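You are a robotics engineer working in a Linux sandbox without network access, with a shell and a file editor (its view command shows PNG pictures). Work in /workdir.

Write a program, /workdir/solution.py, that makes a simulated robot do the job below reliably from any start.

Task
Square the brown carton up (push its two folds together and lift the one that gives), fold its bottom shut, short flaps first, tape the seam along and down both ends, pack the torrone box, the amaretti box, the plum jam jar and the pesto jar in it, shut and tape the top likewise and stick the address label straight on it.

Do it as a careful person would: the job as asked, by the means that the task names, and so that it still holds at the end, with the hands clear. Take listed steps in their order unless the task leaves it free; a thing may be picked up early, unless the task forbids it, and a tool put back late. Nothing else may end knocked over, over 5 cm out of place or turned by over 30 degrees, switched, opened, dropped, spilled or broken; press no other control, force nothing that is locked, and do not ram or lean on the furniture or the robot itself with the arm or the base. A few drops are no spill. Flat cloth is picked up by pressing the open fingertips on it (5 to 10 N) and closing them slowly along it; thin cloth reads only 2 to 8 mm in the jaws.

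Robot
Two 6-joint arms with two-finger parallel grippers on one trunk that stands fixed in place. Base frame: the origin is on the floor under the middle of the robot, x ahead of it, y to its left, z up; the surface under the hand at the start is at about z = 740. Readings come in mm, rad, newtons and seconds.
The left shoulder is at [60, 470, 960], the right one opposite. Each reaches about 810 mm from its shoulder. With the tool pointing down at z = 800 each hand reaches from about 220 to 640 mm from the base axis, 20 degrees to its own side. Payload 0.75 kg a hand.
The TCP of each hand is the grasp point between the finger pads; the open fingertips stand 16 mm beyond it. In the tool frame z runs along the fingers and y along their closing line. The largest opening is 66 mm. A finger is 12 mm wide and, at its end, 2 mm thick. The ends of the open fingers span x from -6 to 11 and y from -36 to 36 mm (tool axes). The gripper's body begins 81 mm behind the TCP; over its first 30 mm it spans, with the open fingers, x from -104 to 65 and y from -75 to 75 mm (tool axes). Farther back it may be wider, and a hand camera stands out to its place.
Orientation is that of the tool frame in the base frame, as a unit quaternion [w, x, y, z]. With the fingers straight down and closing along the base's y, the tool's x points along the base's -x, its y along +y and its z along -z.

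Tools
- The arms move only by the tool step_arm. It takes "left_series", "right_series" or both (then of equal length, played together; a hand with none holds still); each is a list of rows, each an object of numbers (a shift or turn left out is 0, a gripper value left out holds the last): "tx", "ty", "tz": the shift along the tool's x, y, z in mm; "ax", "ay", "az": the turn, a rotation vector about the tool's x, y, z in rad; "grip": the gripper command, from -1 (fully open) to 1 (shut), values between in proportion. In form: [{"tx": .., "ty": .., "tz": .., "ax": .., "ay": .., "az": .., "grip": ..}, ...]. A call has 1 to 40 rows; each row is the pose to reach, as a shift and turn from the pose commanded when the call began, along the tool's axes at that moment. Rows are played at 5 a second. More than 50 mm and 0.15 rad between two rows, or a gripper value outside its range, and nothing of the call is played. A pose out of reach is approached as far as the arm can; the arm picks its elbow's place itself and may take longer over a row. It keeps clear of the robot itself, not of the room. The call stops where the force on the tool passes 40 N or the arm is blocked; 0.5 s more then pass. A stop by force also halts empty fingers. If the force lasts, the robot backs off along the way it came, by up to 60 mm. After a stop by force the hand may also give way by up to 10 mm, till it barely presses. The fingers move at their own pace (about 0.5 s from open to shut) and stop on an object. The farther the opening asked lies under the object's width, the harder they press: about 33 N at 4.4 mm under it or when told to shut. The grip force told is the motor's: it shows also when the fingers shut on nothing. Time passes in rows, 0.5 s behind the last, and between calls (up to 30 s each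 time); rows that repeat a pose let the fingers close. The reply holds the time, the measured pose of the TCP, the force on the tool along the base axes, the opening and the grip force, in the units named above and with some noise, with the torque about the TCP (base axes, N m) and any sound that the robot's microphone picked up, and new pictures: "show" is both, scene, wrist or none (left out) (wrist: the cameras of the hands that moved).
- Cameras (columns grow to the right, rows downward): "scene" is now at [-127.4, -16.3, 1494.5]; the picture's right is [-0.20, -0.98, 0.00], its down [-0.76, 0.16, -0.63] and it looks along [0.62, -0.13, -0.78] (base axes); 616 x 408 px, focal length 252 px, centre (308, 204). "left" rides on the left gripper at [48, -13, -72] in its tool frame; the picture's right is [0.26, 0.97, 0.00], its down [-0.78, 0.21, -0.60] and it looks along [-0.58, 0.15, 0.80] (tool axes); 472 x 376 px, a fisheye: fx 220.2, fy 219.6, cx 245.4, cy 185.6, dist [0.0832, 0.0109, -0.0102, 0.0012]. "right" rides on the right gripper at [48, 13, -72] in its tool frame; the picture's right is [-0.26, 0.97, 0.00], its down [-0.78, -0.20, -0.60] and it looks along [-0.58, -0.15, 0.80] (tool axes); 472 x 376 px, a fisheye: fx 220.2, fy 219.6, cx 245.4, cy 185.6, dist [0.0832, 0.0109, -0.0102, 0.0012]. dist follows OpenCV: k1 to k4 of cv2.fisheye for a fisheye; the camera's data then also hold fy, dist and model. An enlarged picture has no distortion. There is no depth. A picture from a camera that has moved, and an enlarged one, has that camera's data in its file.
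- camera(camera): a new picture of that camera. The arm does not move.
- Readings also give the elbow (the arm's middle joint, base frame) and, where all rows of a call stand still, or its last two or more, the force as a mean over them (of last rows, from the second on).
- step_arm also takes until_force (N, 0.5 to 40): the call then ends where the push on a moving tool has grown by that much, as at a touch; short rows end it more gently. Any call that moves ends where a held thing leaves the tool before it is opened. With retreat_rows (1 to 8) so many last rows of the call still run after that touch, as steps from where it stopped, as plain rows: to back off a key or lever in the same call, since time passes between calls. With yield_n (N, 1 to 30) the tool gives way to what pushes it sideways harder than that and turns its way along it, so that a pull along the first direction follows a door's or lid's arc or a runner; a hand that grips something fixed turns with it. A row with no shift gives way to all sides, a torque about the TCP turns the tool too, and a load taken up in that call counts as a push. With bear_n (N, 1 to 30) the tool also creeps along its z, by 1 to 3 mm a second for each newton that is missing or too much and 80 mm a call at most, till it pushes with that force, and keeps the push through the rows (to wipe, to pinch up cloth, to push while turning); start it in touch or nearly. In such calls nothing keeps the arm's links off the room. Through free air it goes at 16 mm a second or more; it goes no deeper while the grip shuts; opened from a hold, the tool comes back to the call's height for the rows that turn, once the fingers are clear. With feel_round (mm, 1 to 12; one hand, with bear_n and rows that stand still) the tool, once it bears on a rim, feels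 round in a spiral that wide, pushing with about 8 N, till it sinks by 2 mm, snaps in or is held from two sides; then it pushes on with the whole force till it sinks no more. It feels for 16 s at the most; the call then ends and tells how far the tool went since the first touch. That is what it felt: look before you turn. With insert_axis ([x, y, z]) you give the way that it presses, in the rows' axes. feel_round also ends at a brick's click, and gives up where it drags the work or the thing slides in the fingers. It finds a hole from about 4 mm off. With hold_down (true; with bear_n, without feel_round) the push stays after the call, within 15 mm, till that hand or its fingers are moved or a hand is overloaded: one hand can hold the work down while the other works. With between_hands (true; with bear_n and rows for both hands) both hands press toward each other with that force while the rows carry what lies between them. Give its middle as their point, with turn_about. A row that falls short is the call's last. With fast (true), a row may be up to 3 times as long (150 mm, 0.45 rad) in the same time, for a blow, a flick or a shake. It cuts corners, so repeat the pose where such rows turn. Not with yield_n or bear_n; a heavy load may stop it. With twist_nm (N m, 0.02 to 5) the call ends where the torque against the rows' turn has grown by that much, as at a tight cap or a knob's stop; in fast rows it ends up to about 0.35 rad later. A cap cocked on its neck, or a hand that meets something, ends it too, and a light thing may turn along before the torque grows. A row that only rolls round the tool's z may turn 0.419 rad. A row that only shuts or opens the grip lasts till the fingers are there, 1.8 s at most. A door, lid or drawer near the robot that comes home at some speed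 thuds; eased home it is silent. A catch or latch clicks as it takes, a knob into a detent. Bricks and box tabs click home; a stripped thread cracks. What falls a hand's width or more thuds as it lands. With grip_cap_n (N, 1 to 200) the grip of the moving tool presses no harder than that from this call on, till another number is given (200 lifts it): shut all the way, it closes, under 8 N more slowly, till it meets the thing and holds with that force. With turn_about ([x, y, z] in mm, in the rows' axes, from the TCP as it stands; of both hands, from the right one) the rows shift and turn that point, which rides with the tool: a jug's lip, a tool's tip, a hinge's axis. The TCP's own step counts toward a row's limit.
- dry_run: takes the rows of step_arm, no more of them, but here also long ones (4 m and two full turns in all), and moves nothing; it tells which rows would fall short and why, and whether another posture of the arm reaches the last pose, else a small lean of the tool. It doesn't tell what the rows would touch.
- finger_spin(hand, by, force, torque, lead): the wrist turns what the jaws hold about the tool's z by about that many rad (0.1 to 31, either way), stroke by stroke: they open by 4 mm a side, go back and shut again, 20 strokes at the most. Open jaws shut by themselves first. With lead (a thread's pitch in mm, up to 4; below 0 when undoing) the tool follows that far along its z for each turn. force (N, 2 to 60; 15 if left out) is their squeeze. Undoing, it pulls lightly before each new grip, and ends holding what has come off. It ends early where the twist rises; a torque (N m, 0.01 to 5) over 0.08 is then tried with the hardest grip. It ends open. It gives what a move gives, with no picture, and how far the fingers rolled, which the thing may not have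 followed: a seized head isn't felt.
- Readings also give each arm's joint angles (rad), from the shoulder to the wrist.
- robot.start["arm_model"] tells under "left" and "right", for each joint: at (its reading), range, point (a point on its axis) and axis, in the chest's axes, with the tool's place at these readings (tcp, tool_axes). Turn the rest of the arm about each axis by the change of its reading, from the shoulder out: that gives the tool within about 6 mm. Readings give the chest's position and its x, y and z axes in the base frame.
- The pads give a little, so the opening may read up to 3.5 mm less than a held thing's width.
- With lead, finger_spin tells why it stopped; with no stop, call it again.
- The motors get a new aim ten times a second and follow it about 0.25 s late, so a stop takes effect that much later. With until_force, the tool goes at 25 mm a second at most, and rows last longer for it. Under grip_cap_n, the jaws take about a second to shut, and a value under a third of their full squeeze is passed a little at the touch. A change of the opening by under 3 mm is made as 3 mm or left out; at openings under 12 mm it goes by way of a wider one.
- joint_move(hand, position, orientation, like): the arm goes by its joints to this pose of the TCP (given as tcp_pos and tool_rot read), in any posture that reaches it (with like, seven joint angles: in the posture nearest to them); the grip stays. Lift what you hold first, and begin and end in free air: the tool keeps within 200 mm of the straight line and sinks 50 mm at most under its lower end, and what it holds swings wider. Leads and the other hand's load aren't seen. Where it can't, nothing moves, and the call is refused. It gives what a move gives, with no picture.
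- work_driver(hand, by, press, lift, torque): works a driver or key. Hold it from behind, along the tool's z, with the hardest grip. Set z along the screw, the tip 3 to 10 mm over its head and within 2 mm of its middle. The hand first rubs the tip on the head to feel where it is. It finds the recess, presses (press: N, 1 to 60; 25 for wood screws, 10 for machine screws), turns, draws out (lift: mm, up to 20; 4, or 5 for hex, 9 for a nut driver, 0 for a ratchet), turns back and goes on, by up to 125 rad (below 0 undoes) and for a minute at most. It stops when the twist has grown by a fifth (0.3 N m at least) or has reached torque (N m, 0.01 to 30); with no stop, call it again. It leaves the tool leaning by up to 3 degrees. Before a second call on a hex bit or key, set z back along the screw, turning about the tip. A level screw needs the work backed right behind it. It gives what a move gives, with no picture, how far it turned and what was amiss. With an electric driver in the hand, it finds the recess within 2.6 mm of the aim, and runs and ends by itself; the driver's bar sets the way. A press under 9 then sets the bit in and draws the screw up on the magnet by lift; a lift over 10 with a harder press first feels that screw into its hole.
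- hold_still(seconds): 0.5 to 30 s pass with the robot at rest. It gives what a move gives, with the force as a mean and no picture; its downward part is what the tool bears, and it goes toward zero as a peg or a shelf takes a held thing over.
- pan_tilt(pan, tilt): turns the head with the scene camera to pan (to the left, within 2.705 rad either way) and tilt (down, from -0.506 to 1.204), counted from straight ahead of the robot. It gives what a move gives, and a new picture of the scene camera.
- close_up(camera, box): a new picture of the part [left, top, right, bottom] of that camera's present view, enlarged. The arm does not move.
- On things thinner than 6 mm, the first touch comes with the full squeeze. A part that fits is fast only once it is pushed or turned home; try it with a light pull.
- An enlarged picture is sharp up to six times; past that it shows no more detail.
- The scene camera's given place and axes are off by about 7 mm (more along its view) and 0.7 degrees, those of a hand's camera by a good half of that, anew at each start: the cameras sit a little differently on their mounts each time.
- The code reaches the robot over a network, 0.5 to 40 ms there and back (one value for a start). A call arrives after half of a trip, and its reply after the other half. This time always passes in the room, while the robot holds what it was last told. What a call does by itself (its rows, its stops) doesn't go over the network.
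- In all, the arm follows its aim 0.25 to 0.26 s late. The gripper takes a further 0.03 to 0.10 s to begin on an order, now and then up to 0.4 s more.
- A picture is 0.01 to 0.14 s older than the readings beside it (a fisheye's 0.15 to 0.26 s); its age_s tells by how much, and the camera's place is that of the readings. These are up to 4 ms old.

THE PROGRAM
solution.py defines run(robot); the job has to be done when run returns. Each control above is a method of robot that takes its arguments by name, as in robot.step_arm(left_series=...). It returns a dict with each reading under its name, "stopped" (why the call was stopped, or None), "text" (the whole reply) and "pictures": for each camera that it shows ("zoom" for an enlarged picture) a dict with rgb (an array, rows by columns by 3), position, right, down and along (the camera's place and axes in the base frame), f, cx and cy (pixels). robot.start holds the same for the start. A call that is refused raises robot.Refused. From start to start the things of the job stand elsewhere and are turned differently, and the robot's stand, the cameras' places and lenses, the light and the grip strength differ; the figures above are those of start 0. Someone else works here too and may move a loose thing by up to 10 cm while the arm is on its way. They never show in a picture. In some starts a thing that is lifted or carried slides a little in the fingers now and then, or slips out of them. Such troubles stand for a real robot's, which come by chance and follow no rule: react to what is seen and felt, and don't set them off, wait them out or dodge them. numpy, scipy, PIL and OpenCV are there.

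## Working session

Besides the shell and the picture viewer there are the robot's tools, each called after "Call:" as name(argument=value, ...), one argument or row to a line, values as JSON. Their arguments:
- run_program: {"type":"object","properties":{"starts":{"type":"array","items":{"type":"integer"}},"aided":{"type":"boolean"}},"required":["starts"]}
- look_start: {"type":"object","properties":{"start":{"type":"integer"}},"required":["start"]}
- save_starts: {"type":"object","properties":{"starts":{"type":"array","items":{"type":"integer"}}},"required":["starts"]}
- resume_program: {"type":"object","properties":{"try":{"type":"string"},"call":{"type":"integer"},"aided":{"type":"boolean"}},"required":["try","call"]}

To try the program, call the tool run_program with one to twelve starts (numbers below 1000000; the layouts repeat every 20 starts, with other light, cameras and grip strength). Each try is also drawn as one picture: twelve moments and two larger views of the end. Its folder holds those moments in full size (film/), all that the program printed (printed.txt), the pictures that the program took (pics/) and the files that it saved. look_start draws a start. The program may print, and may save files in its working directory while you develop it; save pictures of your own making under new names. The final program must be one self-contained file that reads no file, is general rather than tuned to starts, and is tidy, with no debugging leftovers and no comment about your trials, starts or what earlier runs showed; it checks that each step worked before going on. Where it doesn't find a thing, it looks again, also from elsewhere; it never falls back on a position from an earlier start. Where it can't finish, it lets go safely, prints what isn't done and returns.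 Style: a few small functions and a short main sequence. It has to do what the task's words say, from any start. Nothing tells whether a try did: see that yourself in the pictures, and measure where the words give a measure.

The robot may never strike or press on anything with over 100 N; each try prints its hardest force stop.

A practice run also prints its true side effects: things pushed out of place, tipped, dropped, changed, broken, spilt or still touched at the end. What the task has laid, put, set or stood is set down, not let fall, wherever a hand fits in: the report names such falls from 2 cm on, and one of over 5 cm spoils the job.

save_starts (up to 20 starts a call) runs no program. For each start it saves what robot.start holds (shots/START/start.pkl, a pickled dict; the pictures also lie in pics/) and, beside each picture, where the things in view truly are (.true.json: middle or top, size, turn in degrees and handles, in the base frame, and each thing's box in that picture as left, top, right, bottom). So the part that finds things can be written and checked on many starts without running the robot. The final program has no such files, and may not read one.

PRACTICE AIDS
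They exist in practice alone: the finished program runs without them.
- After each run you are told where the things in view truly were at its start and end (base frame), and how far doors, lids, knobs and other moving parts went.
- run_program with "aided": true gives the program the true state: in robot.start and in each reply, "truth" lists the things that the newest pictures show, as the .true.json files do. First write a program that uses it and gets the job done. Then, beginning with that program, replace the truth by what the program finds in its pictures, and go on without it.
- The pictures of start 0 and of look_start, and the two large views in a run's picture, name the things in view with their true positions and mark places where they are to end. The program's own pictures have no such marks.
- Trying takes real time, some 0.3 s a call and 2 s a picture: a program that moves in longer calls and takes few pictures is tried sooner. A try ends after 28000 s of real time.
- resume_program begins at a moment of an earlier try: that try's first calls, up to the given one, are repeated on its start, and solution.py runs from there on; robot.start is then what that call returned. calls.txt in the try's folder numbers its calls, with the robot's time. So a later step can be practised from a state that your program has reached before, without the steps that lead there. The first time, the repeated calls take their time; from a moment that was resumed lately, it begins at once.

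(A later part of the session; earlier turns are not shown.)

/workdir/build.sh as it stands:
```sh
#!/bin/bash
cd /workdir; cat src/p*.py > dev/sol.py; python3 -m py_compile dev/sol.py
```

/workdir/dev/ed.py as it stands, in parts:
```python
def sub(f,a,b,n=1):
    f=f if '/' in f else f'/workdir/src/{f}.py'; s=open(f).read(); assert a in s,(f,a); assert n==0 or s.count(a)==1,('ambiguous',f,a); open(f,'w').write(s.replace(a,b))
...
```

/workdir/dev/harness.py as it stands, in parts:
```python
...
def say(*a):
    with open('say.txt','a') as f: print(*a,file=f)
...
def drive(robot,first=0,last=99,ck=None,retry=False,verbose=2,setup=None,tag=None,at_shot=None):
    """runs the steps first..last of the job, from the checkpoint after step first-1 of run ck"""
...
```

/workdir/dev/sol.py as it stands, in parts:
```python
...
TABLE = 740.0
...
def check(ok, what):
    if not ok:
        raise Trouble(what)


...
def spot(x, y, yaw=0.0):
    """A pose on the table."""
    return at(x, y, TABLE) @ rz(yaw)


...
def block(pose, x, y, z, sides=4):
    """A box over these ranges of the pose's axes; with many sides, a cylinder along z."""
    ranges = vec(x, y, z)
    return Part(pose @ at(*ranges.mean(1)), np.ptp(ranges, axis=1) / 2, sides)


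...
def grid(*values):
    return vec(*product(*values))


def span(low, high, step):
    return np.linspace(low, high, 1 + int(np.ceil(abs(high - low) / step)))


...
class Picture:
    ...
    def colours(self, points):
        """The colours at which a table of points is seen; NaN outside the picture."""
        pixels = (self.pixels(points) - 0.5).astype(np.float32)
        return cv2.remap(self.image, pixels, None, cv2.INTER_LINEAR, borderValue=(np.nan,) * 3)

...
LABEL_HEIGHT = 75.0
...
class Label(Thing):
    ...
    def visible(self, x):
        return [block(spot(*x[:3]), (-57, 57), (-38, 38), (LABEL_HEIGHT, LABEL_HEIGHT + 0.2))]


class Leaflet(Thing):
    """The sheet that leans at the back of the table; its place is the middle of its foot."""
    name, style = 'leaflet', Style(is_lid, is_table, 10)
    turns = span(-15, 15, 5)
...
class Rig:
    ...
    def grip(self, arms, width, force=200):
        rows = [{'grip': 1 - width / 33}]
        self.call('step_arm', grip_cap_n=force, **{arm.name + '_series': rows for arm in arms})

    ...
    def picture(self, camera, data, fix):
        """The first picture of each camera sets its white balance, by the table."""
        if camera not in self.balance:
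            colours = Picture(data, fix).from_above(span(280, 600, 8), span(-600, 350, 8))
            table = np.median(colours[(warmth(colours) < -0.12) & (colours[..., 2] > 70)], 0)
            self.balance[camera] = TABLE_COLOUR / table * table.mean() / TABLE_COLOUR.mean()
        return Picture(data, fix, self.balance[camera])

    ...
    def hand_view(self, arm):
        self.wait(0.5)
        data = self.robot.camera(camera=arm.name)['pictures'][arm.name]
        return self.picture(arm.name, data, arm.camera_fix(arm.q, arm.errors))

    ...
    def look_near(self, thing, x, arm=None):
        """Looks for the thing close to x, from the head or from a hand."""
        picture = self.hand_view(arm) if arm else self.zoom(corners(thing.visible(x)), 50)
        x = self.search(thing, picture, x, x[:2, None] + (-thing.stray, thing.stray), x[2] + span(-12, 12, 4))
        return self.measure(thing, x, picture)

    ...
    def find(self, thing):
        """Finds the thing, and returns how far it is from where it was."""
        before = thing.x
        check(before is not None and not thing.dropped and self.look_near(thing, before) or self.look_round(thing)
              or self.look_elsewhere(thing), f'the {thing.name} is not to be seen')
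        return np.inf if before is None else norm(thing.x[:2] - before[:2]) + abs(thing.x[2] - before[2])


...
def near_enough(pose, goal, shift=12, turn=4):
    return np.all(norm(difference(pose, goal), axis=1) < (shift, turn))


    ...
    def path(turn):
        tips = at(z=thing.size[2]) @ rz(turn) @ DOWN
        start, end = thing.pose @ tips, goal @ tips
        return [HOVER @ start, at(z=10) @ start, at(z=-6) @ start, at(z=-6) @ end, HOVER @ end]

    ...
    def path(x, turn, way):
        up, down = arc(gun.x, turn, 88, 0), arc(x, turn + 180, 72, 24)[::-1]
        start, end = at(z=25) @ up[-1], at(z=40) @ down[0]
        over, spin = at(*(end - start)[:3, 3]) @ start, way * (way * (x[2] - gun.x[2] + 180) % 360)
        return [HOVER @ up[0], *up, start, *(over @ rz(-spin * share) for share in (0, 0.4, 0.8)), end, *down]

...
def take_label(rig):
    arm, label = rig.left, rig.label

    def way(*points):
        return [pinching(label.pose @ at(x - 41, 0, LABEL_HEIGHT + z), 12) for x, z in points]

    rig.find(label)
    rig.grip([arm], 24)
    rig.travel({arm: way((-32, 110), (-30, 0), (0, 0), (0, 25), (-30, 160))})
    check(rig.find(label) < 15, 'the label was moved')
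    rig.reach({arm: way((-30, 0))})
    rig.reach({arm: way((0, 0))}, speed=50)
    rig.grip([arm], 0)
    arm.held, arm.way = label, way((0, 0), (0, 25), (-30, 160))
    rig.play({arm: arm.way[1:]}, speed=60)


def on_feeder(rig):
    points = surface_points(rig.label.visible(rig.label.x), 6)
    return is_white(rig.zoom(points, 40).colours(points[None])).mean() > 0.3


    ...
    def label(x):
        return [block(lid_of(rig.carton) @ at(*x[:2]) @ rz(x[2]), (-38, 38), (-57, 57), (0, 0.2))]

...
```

View /workdir/v/a.png

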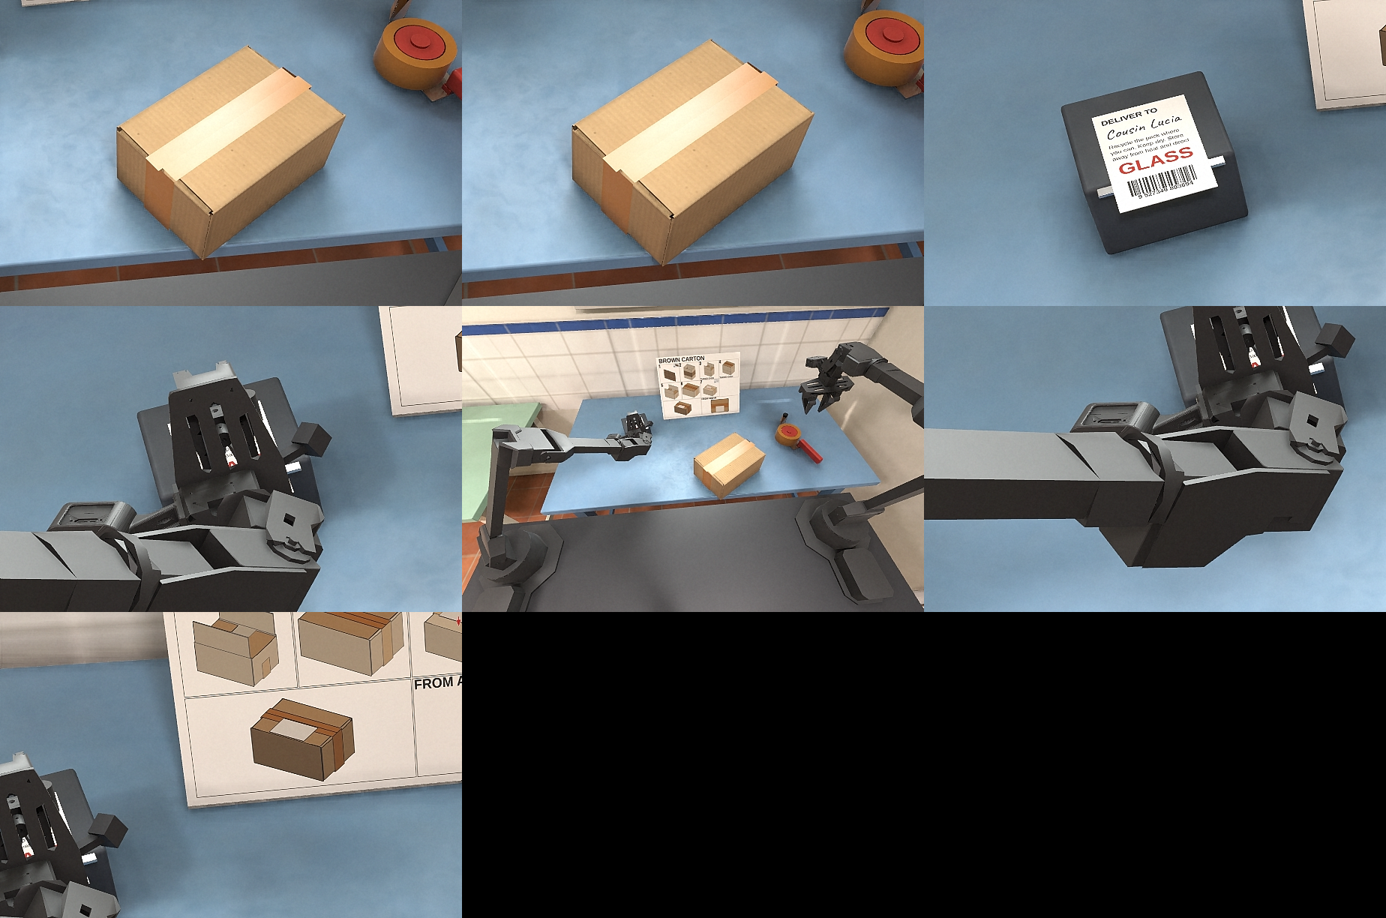

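```bash
cd /workdir && cat src/p8.py; grep -n "^def is_\|^def off_\|^def anything" -A3 src/p3.py | head -90; grep -h "head label" runs/090_start*/say.txt | head -30
```

```text
# ------------------------------------------------------------------------------------------------ goods and tools

HOVER = at(z=75)


def surface_points(parts, step=22):
    return np.concatenate([apply(pose, grid(*(span(-size, size, step) for size in half))) for pose, half, _ in parts])


def work_points(rig):
    """Points that the carton and the hands will pass before the goods are packed."""
    flats = [blend(rig.carton.pose, rig.opening_place, share) for share in span(0, 1, 0.34)]
    room = [block(flat, (-140, 140), (-278, 118), (10, 10)) for flat in flats]
    room.append(block(rig.packing_place, (-155, 155), (-200, 190), (20, 20)))
    hands = []
    for side in (-1, 1):
        hands += [on_flat(flat, side) for flat in flats]
        hands += [at_fold(rig.opening_place, side, 135 if side > 0 else -300, 5)]
        hands += [clasp(axis, side, gap) for gap in (107, 150)
                  for axis in (rig.opening_place @ at(z=110), turning_goal(rig) @ ry(180))]
    return np.concatenate([surface_points(room), *(apply(hand, hand_points(60)) for hand in hands)])


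def carrying(rig, thing, grasp, goal):
    """The way of the hand that takes the thing to the goal, as low as the other things allow."""
    start = thing.pose
    own = apply(inv(start), surface_points(thing.solid(thing.x), 28))
    for height in (2, 12) if thing is rig.gun else (14, 50, 78, 95):
        way = [at(z=height) @ blend(start, goal, share) for share in span(0, 1, 0.1)]
        if gaps(np.concatenate([apply(pose, own) for pose in way]), rig.solids(thing)).min() > 8:
            break
    return [HOVER @ start @ grasp, start @ grasp, way[0] @ grasp, way[-1] @ grasp, at(z=-1.5) @ goal @ grasp,
            HOVER @ goal @ grasp]


def roomiest(rig, arm, paths, *spared):
    """The first path along which the arm has enough room, or else the one with the most; and that room."""
    best = -np.inf, None
    for path in paths:
        best = max(best, (rig.room({arm: path}, *spared), path), key=lambda option: option[0])
        if best[0] > 14:
            break
    return best


def take(rig, arm, thing, path):
    """Takes hold of the thing at the second pose of the path, looking again on the way down from the first."""
    before = thing.pose
    rig.grip([arm], 66 if thing.fallen else thing.opening)
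    rig.travel({arm: path})
    for height in (35, 0):
        check(thing.fallen or rig.look_near(thing, thing.x, arm) and near_enough(thing.pose, before, 15, 10),
              f'the {thing.name} was moved')
        grasp = thing.pose @ inv(before) @ path[1]
        rig.reach({arm: [at(z=height) @ grasp]}, speed=70)
    rig.grip([arm], 0, thing.squeeze)
    check(abs(arm.width + 1 - thing.thickness) < 4.5, f'the {thing.name} is not in the fingers')
    arm.held, arm.way, arm.load = thing, [grasp], apply(inv(arm.pose), surface_points(thing.solid(thing.x), 40))
    return grasp


def release(rig, arm, width):
    arm.held, arm.load, arm.mass = None, np.zeros((0, 3)), 0.0
    rig.grip([arm], width)


def carry(rig, arm, thing, path):
    """Takes the thing up and sets it down again at the last pose but one."""
    grasp = take(rig, arm, thing, path)
    arm.mass = 0 if thing is rig.gun else thing.mass
    arm.way += [at(z=path[2][2, 3] - path[1][2, 3]) @ grasp, *path[3:-2]]
    rig.play({arm: arm.way[1:2]}, speed=90)
    rig.reach({arm: path[3:-2]}, speed=130)
    rig.reach({arm: [at(z=min(8, path[-3][2, 3] - path[-2][2, 3])) @ path[-2]]}, speed=90)
    rig.play({arm: [path[-2]]}, speed=25, touch=True)
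    check(arm.holds, f'the {thing.name} slipped out')
    release(rig, arm, min(66, thing.thickness + 10))
    rig.play({arm: [path[-1]]}, speed=110)


def put_back(rig, arm):
    """Takes what the hand holds back along its way, and sets it down where it was taken up."""
    nearest = np.argmin([distance(arm.pose, pose) for pose in arm.way])
    rig.play({arm: [*arm.way[nearest:0:-1], at(z=8) @ arm.way[0]]}, speed=110)
    rig.play({arm: [at(z=-1.5) @ arm.way[0]]}, speed=25, touch=True)
    release(rig, arm, arm.held.opening)


def move_to(rig, arm, thing, goals):
    """Moves the thing into the first of these states that the hand can take it to."""
    for x in goals:
        paths = (carrying(rig, thing, grasp, thing.pose_of(x)) for grasp in thing.grasps(False))
        room, path = roomiest(rig, arm, paths, thing)
        if room > -5:
            carry(rig, arm, thing, path)
            thing.x = x
            check(rig.look_near(thing, x, arm), f'the {thing.name} is not where it was set down')
            return
    raise Trouble(f'the {thing.name} cannot be moved out of the way')


def grasping_room(rig, arm, thing, pose):
    return roomiest(rig, arm, ([HOVER @ pose @ grasp, pose @ grasp] for grasp in thing.grasps(False)), thing)[0]


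def draw_out(rig, arm, thing):
    """Where there is no room for the fingers beside a thing, slides it clear with the fingertips on its top."""
    def clear(goal):
        parts = thing.solid(np.r_[goal[:2, 3], thing.x[2:]])
        return gaps(surface_points(parts), rig.solids(thing)).min() > 6 and grasping_room(rig, arm, thing, goal) > 14

    def path(turn):
        tips = at(z=thing.size[2]) @ rz(turn) @ DOWN
        start, end = thing.pose @ tips, goal @ tips
        return [HOVER @ start, at(z=10) @ start, at(z=-6) @ start, at(z=-6) @ end, HOVER @ end]

    if grasping_room(rig, arm, thing, thing.pose) > 4:
        return
    goals = (thing.pose @ rz(turn) @ at(y=shift) @ rz(-turn)
             for shift, turn in grid((35, 50, 70), (0, 180, 45, 135, -45, -135)))
    goal = next(filter(clear, goals), None)
    check(goal is not None, f'there is no room for the fingers beside the {thing.name}')
    rig.grip([arm], 0.3 * thing.size[0])
    way = roomiest(rig, arm, map(path, (90, -90)), thing)[1]
    rig.travel({arm: way})
    rig.reach({arm: way[1:2]})
    rig.play({arm: way[2:4]}, speed=30, touch=True)
    rig.play({arm: way[4:]})
    thing.put(goal)
    check(rig.look_near(thing, thing.x, arm), f'the {thing.name} did not slide along')


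def waits_well(rig, arm, thing, x, busy, margin):
    """Whether the thing would be on the table there, clear of the busy points and easy to take up."""
    def easy():
        if thing is rig.gun:
            return rig.room({arm: gun_pickup(rig, x + (margin, 0, -margin / 3, 0))}, thing) > margin
        flaps = [block(rig.packing_place, (-158, 158), (-120, 120), (105, 150)),
                 block(rig.packing_place, (-82, 82), (-193, 193), (105, 145))]
        hands = (thing.pose_of(x) @ grasp for grasp in thing.grasps(True))
        return any(rig.room({arm: [at(z=172) @ hand, hand]}, thing, also=flaps) > margin for hand in hands)

    parts, (near, right, left) = thing.solid(x), rig.edges
    points = corners(parts)
    return (points[:, 0].min() > near - 20 + margin and right + margin < points[:, 1].min()
            and points[:, 1].max() < left - 1.5 * margin and gaps(busy, parts).min() > margin
            and gaps(surface_points(parts), rig.solids(thing)).min() > 2 * margin and easy())


def waiting_places(rig, arm, thing, busy):
    """States in which the thing waits well: for the gun the nearest first, for goods those farthest to the left."""
    if thing is rig.gun:
        places = sorted(grid(span(430, 550, 30), span(-860, -520, 20), (0, 15), [0]), key=lambda x: norm(x - thing.x))
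    else:
        stances = ([0], [0]) if isinstance(thing, Jar) else ([0, 90],)
        places = sorted(grid(span(250, 580, 15), span(190, 460, 15), *stances),
                        key=lambda x: norm(x[:2] - thing.x[:2]) if thing.fallen else -x[1] - 0.3 * x[0])
    return (x for x in places if waits_well(rig, arm, thing, x, busy, 14))


def stand_up(rig, arm, jar, places):
    """Stands a fallen jar up again; where the hand has no room for that, lays it down another way first."""
    goals = [np.r_[x[:2], yaw, tilt] for tilt in (0, 90) for x in places for yaw in (90, 0, -90, 180)]
    for _ in range(2):
        if jar.fallen:
            move_to(rig, arm, jar, goals)


def turn_over(rig, arm, gun, places):
    """Hangs a fallen gun from the end of its handle, turns it round and lays it down on its plate."""
    def arc(x, turn, top, lean):
        nose = spot(*apply(gun.frame(x), (10, HANDLE[1, 3], 0))[:2], x[2])
        return [nose @ ry(share * top) @ at(-265, 0, 18) @ ry(-share * (top + lean)) @ rz(turn) @ DOWN
                for share in np.linspace(0, 1, 10)]

    def path(x, turn, way):
        up, down = arc(gun.x, turn, 88, 0), arc(x, turn + 180, 72, 24)[::-1]
        start, end = at(z=25) @ up[-1], at(z=40) @ down[0]
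        over, spin = at(*(end - start)[:3, 3]) @ start, way * (way * (x[2] - gun.x[2] + 180) % 360)
        return [HOVER @ up[0], *up, start, *(over @ rz(-spin * share) for share in (0, 0.4, 0.8)), end, *down]

    room, way = roomiest(rig, arm, (path(*choice) for choice in product(places, (0, 180), (1, -1))), gun)
    check(room > -5, 'the tape gun cannot be turned over')
    take(rig, arm, gun, way)
    for squeeze, part in ((9, way[2:11]), (gun.squeeze, way[11:17]), (9, [*way[17:], at(z=-2) @ way[-1]])):
        rig.grip([arm], 0, squeeze)
        rig.play({arm: part}, speed=60, touch=True)
    release(rig, arm, gun.opening)
    rig.play({arm: [HOVER @ arm.aim]}, speed=110)
    gun.dropped = True
    rig.rest(arm)
    rig.find(gun)


def set_aside(rig, thing, busy):
    """Moves a thing to where it waits well, unless it does so already."""
    arm, set_right = (rig.right, turn_over) if thing is rig.gun else (rig.left, stand_up)
    rig.find(thing)
    if thing.fallen:
        set_right(rig, arm, thing, list(islice(waiting_places(rig, arm, thing, busy), 4)))
        check(not thing.fallen, f'the {thing.name} lies the wrong way up')
    if not waits_well(rig, arm, thing, thing.x, busy, 6):
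        if thing is not rig.gun:
            draw_out(rig, arm, thing)
        move_to(rig, arm, thing, waiting_places(rig, arm, thing, busy))


def make_room(rig):
    """Sets the gun aside, and then the goods: the boxes first, unless something is in the way of the fingers."""
    waiting, busy = sorted(rig.goods, key=lambda thing: (isinstance(thing, Jar), thing.x[0])), work_points(rig)
    insist(rig, set_aside, rig.gun, busy)
    while waiting:
        thing = max(waiting, key=lambda thing: min(5, grasping_room(rig, rig.left, thing, thing.pose)))
        insist(rig, set_aside, thing, busy)
        waiting.remove(thing)


def pack(rig, thing, place):
    """Sets the thing down at a place in the carton; the fingers close along the seam."""
    arm, carton = rig.left, rig.carton

    def path(grasp, turn):
        hand = at(z=grasp[2, 3]) @ rz(turn) @ DOWN
        start, entry, goal = thing.pose @ grasp, carton.pose @ at(y=90, z=172) @ hand, carton.pose @ place @ hand
        above = carton.pose @ at(place[0, 3], max(place[1, 3], -15), 125) @ hand
        return [HOVER @ start, start, at(z=172) @ start, entry, above, at(z=-1.5) @ goal, above]

    def best_way():
        ways = (path(*choice) for choice in product(thing.grasps(True), (0, 180)))
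        ways = (way for way in ways if all(rig.room({arm: part}, thing) > -8 for part in (way[1:3], way[4:6])))
        return roomiest(rig, arm, ways, thing, carton)

    rig.rest(arm)
    rig.find(carton)
    rig.find(thing)
    if thing.fallen or best_way()[0] < -8:
        set_aside(rig, thing, corners(carton.solid(carton.x)))
    room, way = best_way()
    check(room > -8, f'the hand cannot take the {thing.name} into the carton')
    carry(rig, arm, thing, way)
    thing.x = None
    rig.play({arm: [way[3], at(y=140) @ way[3]]})


def push_to_end(rig, arm, box):
    """With the shut fingers of the hand on that side, pushes a packed box from its flap's edge to the end wall."""
    start, end = 28 - box.thickness / 2, LENGTH / 2 - box.thickness - 6
    rig.rest()
    rig.find(rig.carton)
    way = [rig.carton.pose @ at(y=y * arm.side, z=z) @ DOWN
           for y, z in ((150, 190), (start, 175), (start, 28), (end, 28), (end - 10, 28))]
    rig.grip([arm], 0)
    rig.travel({arm: way})
    rig.reach({arm: way[1:3]}, speed=120)
    rig.play({arm: way[3:]}, speed=40, touch=True)
    rig.play({arm: way[1::-1]})
23:def is_table(colour):
24-    return (np.abs(warmth(colour) + 0.44) < 0.26) & (greenness(colour) > -0.02) & (colour[..., 2] > 60)
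25-
26-
27:def off_table(colour):
28-    return anything(colour) & ~is_table(colour)
29-
30-
31:def is_card(colour):
32-    return (np.abs(warmth(colour) - 0.62) < 0.38) & (greenness(colour) > -0.05) & (colour[..., 0] > 40)
33-
34-
35:def is_lit_card(colour):
36-    return is_card(colour) | (warmth(colour) > 0.08) & (colour[..., 0] > 200)
37-
38-
39:def is_red(colour):
40-    return (warmth(colour) > 0.45) & (greenness(colour) < -0.2 * warmth(colour))
41-
42-
43:def is_orange(colour):
44-    least = np.where(colour[..., 0] > 215, 0.27, 0.5)
45-    return (warmth(colour) > least) & (np.abs(greenness(colour)) < 0.25 * warmth(colour))
46-
--
48:def is_blue(colour):
49-    return (warmth(colour) < -0.25) & (greenness(colour) < -0.02) & (colour[..., 2] > 60)
50-
51-
52:def is_white(colour):
53-    return (np.abs(warmth(colour) - 0.05) < 0.2) & (colour.min(-1) > 140)
54-
55-
56:def is_lid(colour):
57-    return (warmth(colour) > -0.16) & (colour[..., 1] > 70)
58-
59-
60:def is_metal(colour):
61-    return is_lid(colour) & ~is_orange(colour)
62-
63-
64:def is_jar(colour):
65-    return off_table(colour) & ~is_orange(colour) & ~is_blue(colour)
66-
67-
68:def anything(colour):
69-    return np.isfinite(colour[..., 0])
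70-
71-
   808 head label MISS 0.04 [595 225 4]  
   810 head label MISS 0.04 [520 275 48]  
   811 head label 0.53 [721 31 4] err[101 -157 -12] 
   820 head label 0.53 [721 31 4] err[101 -157 -12] 
   829 head label 0.53 [721 31 4] err[101 -157 -12] 
   838 head label 0.53 [721 31 4] err[101 -157 -12] 
   847 head label 0.53 [721 31 4] err[101 -157 -12] 
```

```bash
cd /workdir && cat go.sh; cat dev/harness.py; cat solution.py
```

```text
#!/bin/bash
# go.sh 'args of drive' : builds and sets the dev wrapper
cd /workdir; ./build.sh; printf "import sys; sys.path.insert(0,'/workdir/dev')\nfrom harness import *\ndef run(robot): drive(robot,$1)\n" > solution.py
"""dev wrapper round sol.py: logs calls, pictures and checkpoints; can begin at a checkpoint"""
import sys,os,pickle,shutil,traceback,time,glob,numpy as np,cv2
sys.path.insert(0,'/workdir/dev')
import sol
np.set_printoptions(precision=1,suppress=True,linewidth=220)
def say(*a):
    with open('say.txt','a') as f: print(*a,file=f)
class Log:
    def __init__(s,robot,n=0):
        s.r=robot; s.start=robot.start; s.Refused=robot.Refused; s.f=open('log.pkl','wb'); s.n=n; s.T={}; s.fresh=[]; s.t=0; s.put('start',{},robot.start)
    def put(s,name,kw,r):
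        d={k:v for k,v in r.items() if k!='pictures'}; s.t=r.get('time',s.t)
        if 'left_wrist_force' in r: s.last=d
        if r.get('pictures'):
            s.fresh=[]
            for t in r.get('truth',[]): k=t['name'].replace('brown carton','C'); s.T[k]=t; s.fresh.append(k)
        if r.get('stopped'): say('  !! stopped',s.n,r['stopped'][:70])
        for k in r:
            if 'sound' in k or 'reach' in k: say('  !',s.n,k,str(r[k])[:150])
        pickle.dump((s.n,name,kw,d),s.f); s.f.flush()
    def __getattr__(s,name):
        def call(**kw):
            try: r=getattr(s.r,name)(**kw)
            except s.Refused as e: say('  !! refused',s.n,name,str(e)[:200]); raise
            s.n+=1; s.put(name,kw,r); return r
        return call
def readlog(run):
    out=[];f=open(run+'/log.pkl','rb')
    while True:
        try: out.append(pickle.load(f))
        except EOFError: return out
class Pack(pickle.Pickler):
    def persistent_id(s,o): return 'robot' if isinstance(o,Log) else None
    def reducer_override(s,o):
        if isinstance(o,sol.Style): return type(None),()
        if isinstance(o,sol.Picture): return repic,(o.data,o.pose,o.balance)
        return NotImplemented
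def repic(data,pose,balance): p=sol.Picture(data,np.eye(4),balance); p.pose=pose; return p
class Unpack(pickle.Unpickler):
    def find_class(s,m,n):
        if m=='sol' and not hasattr(sol,n): return sol.Thing
        return super().find_class(m,n)
    def persistent_load(s,k): return s.robot
def load(f,robot=None):
    u=Unpack(open(f,'rb')); u.robot=robot; d=u.load(); rig=d['rig']
    class R: start=pickle.load(open('/workdir/shots/0/start.pkl','rb'))
    new=sol.Rig(R)
    for k,v in new.__dict__.items():
        if k not in rig.__dict__: setattr(rig,k,v)
        for a,b in zip(*(([v],[getattr(rig,k)]) if not isinstance(v,(list,tuple)) else (v,getattr(rig,k)))):
            if isinstance(a,(sol.Thing,sol.Arm)):
                for kk,vv in a.__dict__.items(): b.__dict__.setdefault(kk,vv)
    for g,n in zip(rig.goods,new.goods):
        g.__class__,g.colour,g.name,g.size=type(n),n.colour,n.name,n.size; [g.__dict__.pop(k,0) for k in ('style','spread','turns','region','enough')]
        if isinstance(g,sol.Jar) and g.x is not None and len(g.x)==3: g.x=np.r_[g.x,0]
    if np.shape(getattr(rig,'gun_home',0))==(4,4): rig.gun_home=np.r_[rig.gun_home[:2,3],sol.yaw_of(rig.gun_home)]
    if rig.gun.x is not None and len(rig.gun.x)==3: rig.gun.x=np.r_[rig.gun.x,0]
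    if np.shape(getattr(rig,'gun_home',0))==(3,): rig.gun_home=np.r_[rig.gun_home,0]
    return d
def dump(f,**d): Pack(open(f,'wb')).dump(d)
def wrap(owner,name,after=None,before=None):
    f=getattr(owner,name)
    def g(*a,**k):
        if before: before(*a,**k)
        r=f(*a,**k)
        if after: after(r,*a,**k)
        return r
    g.__name__=name; setattr(owner,name,g)
def mark(rig,tag):
    """a checkpoint that resume_program can begin from"""
    rig.wait(0.5); dump(f'ck_{tag}.pkl',rig=rig,n=rig.robot.n,t=rig.robot.t); say(f'== {tag} call {rig.robot.n} t {rig.robot.t:.0f} real {time.time()-T0:.0f}')
CON=[]; LAST=[0]; T0=time.time(); TAPING=(-204,34)
def begin(robot,ck=None):
    shutil.copy('/workdir/dev/sol.py','sol_used.py'); os.makedirs('shots',exist_ok=True); L=Log(robot)
    if ck:
        q=sol.vec(*robot.start['right_joint angles'],*robot.start['left_joint angles']).reshape(2,7)[:,sol.JOINTS]
        c=[load(f,L) for r in ck[0].split() for f in glob.glob(f"/workdir/runs/{r}*/ck_{ck[1]}.pkl")]
        d=min(c,key=lambda d:sol.norm(q-[d['rig'].right.q,d['rig'].left.q])+abs(d.get('t',robot.start['time'])-robot.start['time'])*1e-3); rig=d['rig']; L.n=d['n']
        if hasattr(rig,'taping_place'): rig.taping_place=sol.spot(rig.taping_place[0,3],*TAPING)
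    else: rig=sol.Rig(L)
    def keep(p,rig,camera,data,fix):
        p.data['n']=L.n; d=dict(data); d['rgb']=cv2.imencode('.png',data['rgb'])[1]; hv=rig.head_view; rig.head_view=None
        dump(f'shots/{L.n:04d}.pkl',rig=rig,camera=camera,data=d,pose=p.pose,balance=p.balance,T={k:L.T[k] for k in L.fresh}); rig.head_view=hv
    if 'FAKE' not in os.environ: wrap(sol.Rig,'picture',keep)
    return rig
def shot(f):
    d=load(f); d['data']['rgb']=cv2.imdecode(d['data']['rgb'],1); d['pic']=repic(d['data'],d['pose'],d['balance']); return d
def overlay(pic,parts,col=(255,0,0),im=None,k=1,hidden=()):
    if im is None: im=cv2.resize(pic.data['rgb'],None,fx=k,fy=k,interpolation=cv2.INTER_CUBIC)
    for u in pic.pixels(sol.outline(parts,pic.eye,4,hidden).points): cv2.circle(im,tuple(np.clip((u*k-.5)*16,-1e5,1e5).astype(int)),10,col,-1,cv2.LINE_AA,4)
    return im
def true_of(th,T):
    """the true x of a thing as far as the truth list gives it"""
    from sol import vec,rz,apply,norm,wrapped
    if isinstance(th,sol.Carton):
        if 'C' not in T: return None
        c,yaw=vec(*T['C']['centre']),T['C']['yaw']+90
        if th.stance in('flat','lying'): return np.r_[c[:2],yaw]
        yaw=wrapped(yaw-th.x[2],180)+th.x[2]; return min((np.r_[c[:2]+s*apply(rz(yaw),(81.7,0,0))[:2],yaw] for s in(1,-1)),key=lambda x:norm(x-th.x[:3]))
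    if isinstance(th,sol.Gun):
        t=T.get('red tape gun'); return t and np.r_[apply(sol.at(*t['centre'])@rz(t['yaw']),(37.5,8.5,0))[:2],t['yaw']]
    if isinstance(th,sol.Label):
        t=T.get('address label'); return t and np.r_[t['centre'][:2],wrapped(t['yaw']+90-th.x[2],180)+th.x[2]]
    t=T.get(th.name)
    if isinstance(th,sol.Box) and t: return np.r_[t['centre'][:2],th.x[2] if isinstance(th,sol.Jar) else wrapped(t['yaw']-th.x[2],180)+th.x[2]]
def joints_of(T):
    ab=lambda n:''.join({'back':'k','bottom':'B'}.get(w,w[0]) for w in n.split()[1:-1])
    return ' '.join(f"{ab(n)}{t['now']:.0f}" for n,t in sorted(T.items()) if 'now' in t and abs(t['now'])>2.5)
def I(x): return '['+' '.join(f'{v:.0f}' for v in x)+']'
def watch(verbose=2):
    share=[0]; wrap(sol,'fit',lambda r,*a,**k:share.__setitem__(0,r[1]))
    def after(ok,rig,th,x,pic):
        L=rig.robot; T={k:L.T[k] for k in L.fresh}; t=true_of(th,T) if ok else None; e=None if t is None else th.x[:3]-t
        if th is rig.carton and th.stance=='flat' and e is not None: rig.gauge=e
        if not ok or verbose>1 or isinstance(th,sol.Carton) and th.stance!='flat' and verbose or e is not None and hasattr(rig,'gun_home') and np.abs(e-(0 if th is rig.carton else getattr(rig,'gauge',0))).max()>(7 if verbose else 99):
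            say(f"   {L.n} {'hand' if pic.data.get('model')=='fisheye' else 'head'} {th.name[:7]} {'' if ok else 'MISS '}{share[0]:.2f}",I(th.x if ok else x),'' if e is None else 'err'+I(e),joints_of(T) if isinstance(th,sol.Carton) else '')
    wrap(sol.Rig,'measure',after)
    wrap(sol,'tape_contrast',lambda r,*a:CON.append(r))
    f0=sol.check_tape
    def ct(rig):
        try: f0(rig)
        finally: say('   tape',rig.robot.n,I(100*np.max(CON,0)) if CON else ''); CON.clear()
    sol.check_tape=ct; wrap(sol,'check_label',lambda r,rig:say('   label',*LAST[0])); wrap(sol,'fit',lambda r,*a,**k:LAST.__setitem__(0,r))
    wrap(sol,'back_off',before=lambda rig:say('   RETRY',rig.robot.n,repr(sys.exc_info()[1])[8:100],' '.join(f'{f.name}:{f.lineno}' for f in traceback.extract_tb(sys.exc_info()[2])[1:-1])))
def drive(robot,first=0,last=99,ck=None,retry=False,verbose=2,setup=None,tag=None,at_shot=None):
    """runs the steps first..last of the job, from the checkpoint after step first-1 of run ck"""
    ck=ck and (ck,str(first-1 if tag is None else tag)); rig=begin_shot(robot,ck[0],*at_shot,ck) if at_shot else begin(robot,ck); watch(verbose); setup and setup(rig)
    for k,(name,step,*a) in list(enumerate(sol.job(rig)))[first:last+1]:
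        try: sol.insist(rig,step,*a) if retry else step(rig,*a)
        except Exception as e:
            say(f'FAIL {k} {repr(e)[:90]} call {rig.robot.n} @'+' '.join(f'{f.name}:{f.lineno}' for f in traceback.extract_tb(e.__traceback__)[1:])); rig.overview(); break
        if k in(8,15,17,20,22): peek(rig,f'after {k}',joints=True)
        mark(rig,str(k))
    return rig
def peek(rig,tag='',zoom=None,joints=False):
    """a picture, and what the truth says of the carton and where the hands are"""
    c=rig.carton; L=rig.robot
    rig.zoom(sol.corners(c.solid(c.x)) if zoom is None else sol.vec(zoom),60 if zoom is None else 70); T={k:L.T[k] for k in L.fresh}; d=L.last
    say(' *',L.n,tag,'C',I(T['C']['centre']+[T['C']['yaw']+90]) if 'C' in T else '',joints_of(T) if joints else '',*[f"{a.name[0]}{I(a.pose[:3,3])}F{I(d[a.name+'_wrist_force'])}" for a in rig.arms])
def gun_truth(g,pose):
    """the gun's true frame from the truth's two points; the turn about their line is taken from the pose"""
    from sol import vec,unit,axes,at,inv
    def fr(a,b): a=unit(a); b=unit(b-a*(a@b)); return axes(a,b,np.cross(a,b))
    c,h=vec(*g['centre']),vec(*g['handles'][0]); F=fr(c-h,pose[:3,1])@inv(fr(vec(93.4,17,0),vec(0,1,0))); F[:3,3]=c; return F@at(142,-51,0)
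def begin_shot(robot,run,n_shot,n,ck):
    """begins with the rig as it was at a picture of a run; ck=(run,step) gives the head's view"""
    rig=begin(robot,ck); new=load(glob.glob(f'/workdir/runs/{run}*/shots/{n_shot:04d}.pkl')[0],rig.robot)['rig']; new.head_view=rig.head_view; new.robot=rig.robot; new.robot.n=n; return new
def gunlook(rig,lid,tag='',wide=90):
    """where the roller is, truly and as read, in the lid's frame"""
    from sol import vec,inv,corners,apply,at,HANDLE,difference
    L=rig.robot; arm=rig.right; F=arm.pose@rig.gun.in_hand; rig.zoom(np.r_[apply(F,[(0,0,0),(-200,50,0)]),apply(lid,[(0,-118,-40),(0,118,-40)])],wide*.5); T={k:L.T[k] for k in L.fresh}
    G=at(*np.r_[getattr(rig,'gauge',vec(-4,-1))[:2],0]); d=lambda F:(lambda M:I([*M[:3,3],np.degrees(np.arcsin(-M[1,0])),np.degrees(np.arcsin(M[0,0]))]))(inv(lid)@F)
    t=T.get('red tape gun'); c=T.get('C'); ct=true_of(rig.carton,T) if c else None
    say(f' g{L.n} {tag} read',d(F),'true',d(G@gun_truth(t,F)) if t else '-','C',I(np.r_[apply(inv(lid)@G,[*ct[:2],0])[:2],ct[2]-sol.yaw_of(lid),c['centre'][2]]) if c else '-','F',I(inv(lid)[:3,:3]@L.last['right_wrist_force']),f'w{arm.width:.1f}',' '.join(w for w in joints_of(T).split() if w[0] in 'kf' and len(w)>3),[n for n in T if 'tape' in n and 'gun' not in n] or '')
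def resync(rig):
    """after begin_shot: takes the arms as they are at the resumed call"""
    for a in rig.arms: a.read(rig.robot.start); a.command=a.q+a.lead(a.q,0); a.note_free()
    rig.rest()
import sys; sys.path.insert(0,'/workdir/dev')
from harness import *
def run(robot): drive(robot,0,23,verbose=0,retry=True)
```

```bash
cd /workdir && cat dev/ed.py && python3 - <<'E'
import sys; sys.path.insert(0,'dev')
from ed import *
sub('p4','''        return [block(spot(*x[:3]), (-57, 57), (-38, 38), (LABEL_HEIGHT, LABEL_HEIGHT + 0.2))]
''','''        return [block(spot(*x[:3]), (-57, 57), (-38, 38), (LABEL_HEIGHT, LABEL_HEIGHT + 0.2))]

    def likely(self, picture, places):
        around = np.c_[places, np.full(len(places), TABLE + LABEL_HEIGHT)][:, None] + grid(*[span(-60, 60, 10)] * 2, [0])
        return (picture.colours(around).max(-1) < 100).mean(1) > 0.25
''')
sub('p9','''    rig.find(label)
    rig.grip([arm], 24)
''','''    rig.find(label)
    before = label.pose
    rig.grip([arm], 24)
''')
sub('p9','''    check(rig.find(label) < 15, 'the label was moved')
''','''    check(rig.look_near(label, label.x, arm) and near_enough(label.pose, before, 15, 10), 'the label was moved')
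''')
E
./build.sh; cat > solution.py <<'E'
import sys; sys.path.insert(0,'/workdir/dev')
from harness import *
def run(robot):
    rig=drive(robot,0,1,verbose=2)
    try:
        sol.take_label(rig); say('feeder',sol.on_feeder(rig)); rig.hand_view(rig.left)
    except sol.Trouble as e: say('FAIL',e)
E
```

```text
def sub(f,a,b,n=1):
    f=f if '/' in f else f'/workdir/src/{f}.py'; s=open(f).read(); assert a in s,(f,a); assert n==0 or s.count(a)==1,('ambiguous',f,a); open(f,'w').write(s.replace(a,b))
def cut(f,a,b,new):
    """replaces from the start of a up to the start of b (None: the end)"""
    f=f if '/' in f else f'/workdir/src/{f}.py'; s=open(f).read(); i=s.index(a); j=len(s) if b is None else s.index(b,i+1); open(f,'w').write(s[:i]+new+s[j:])
```

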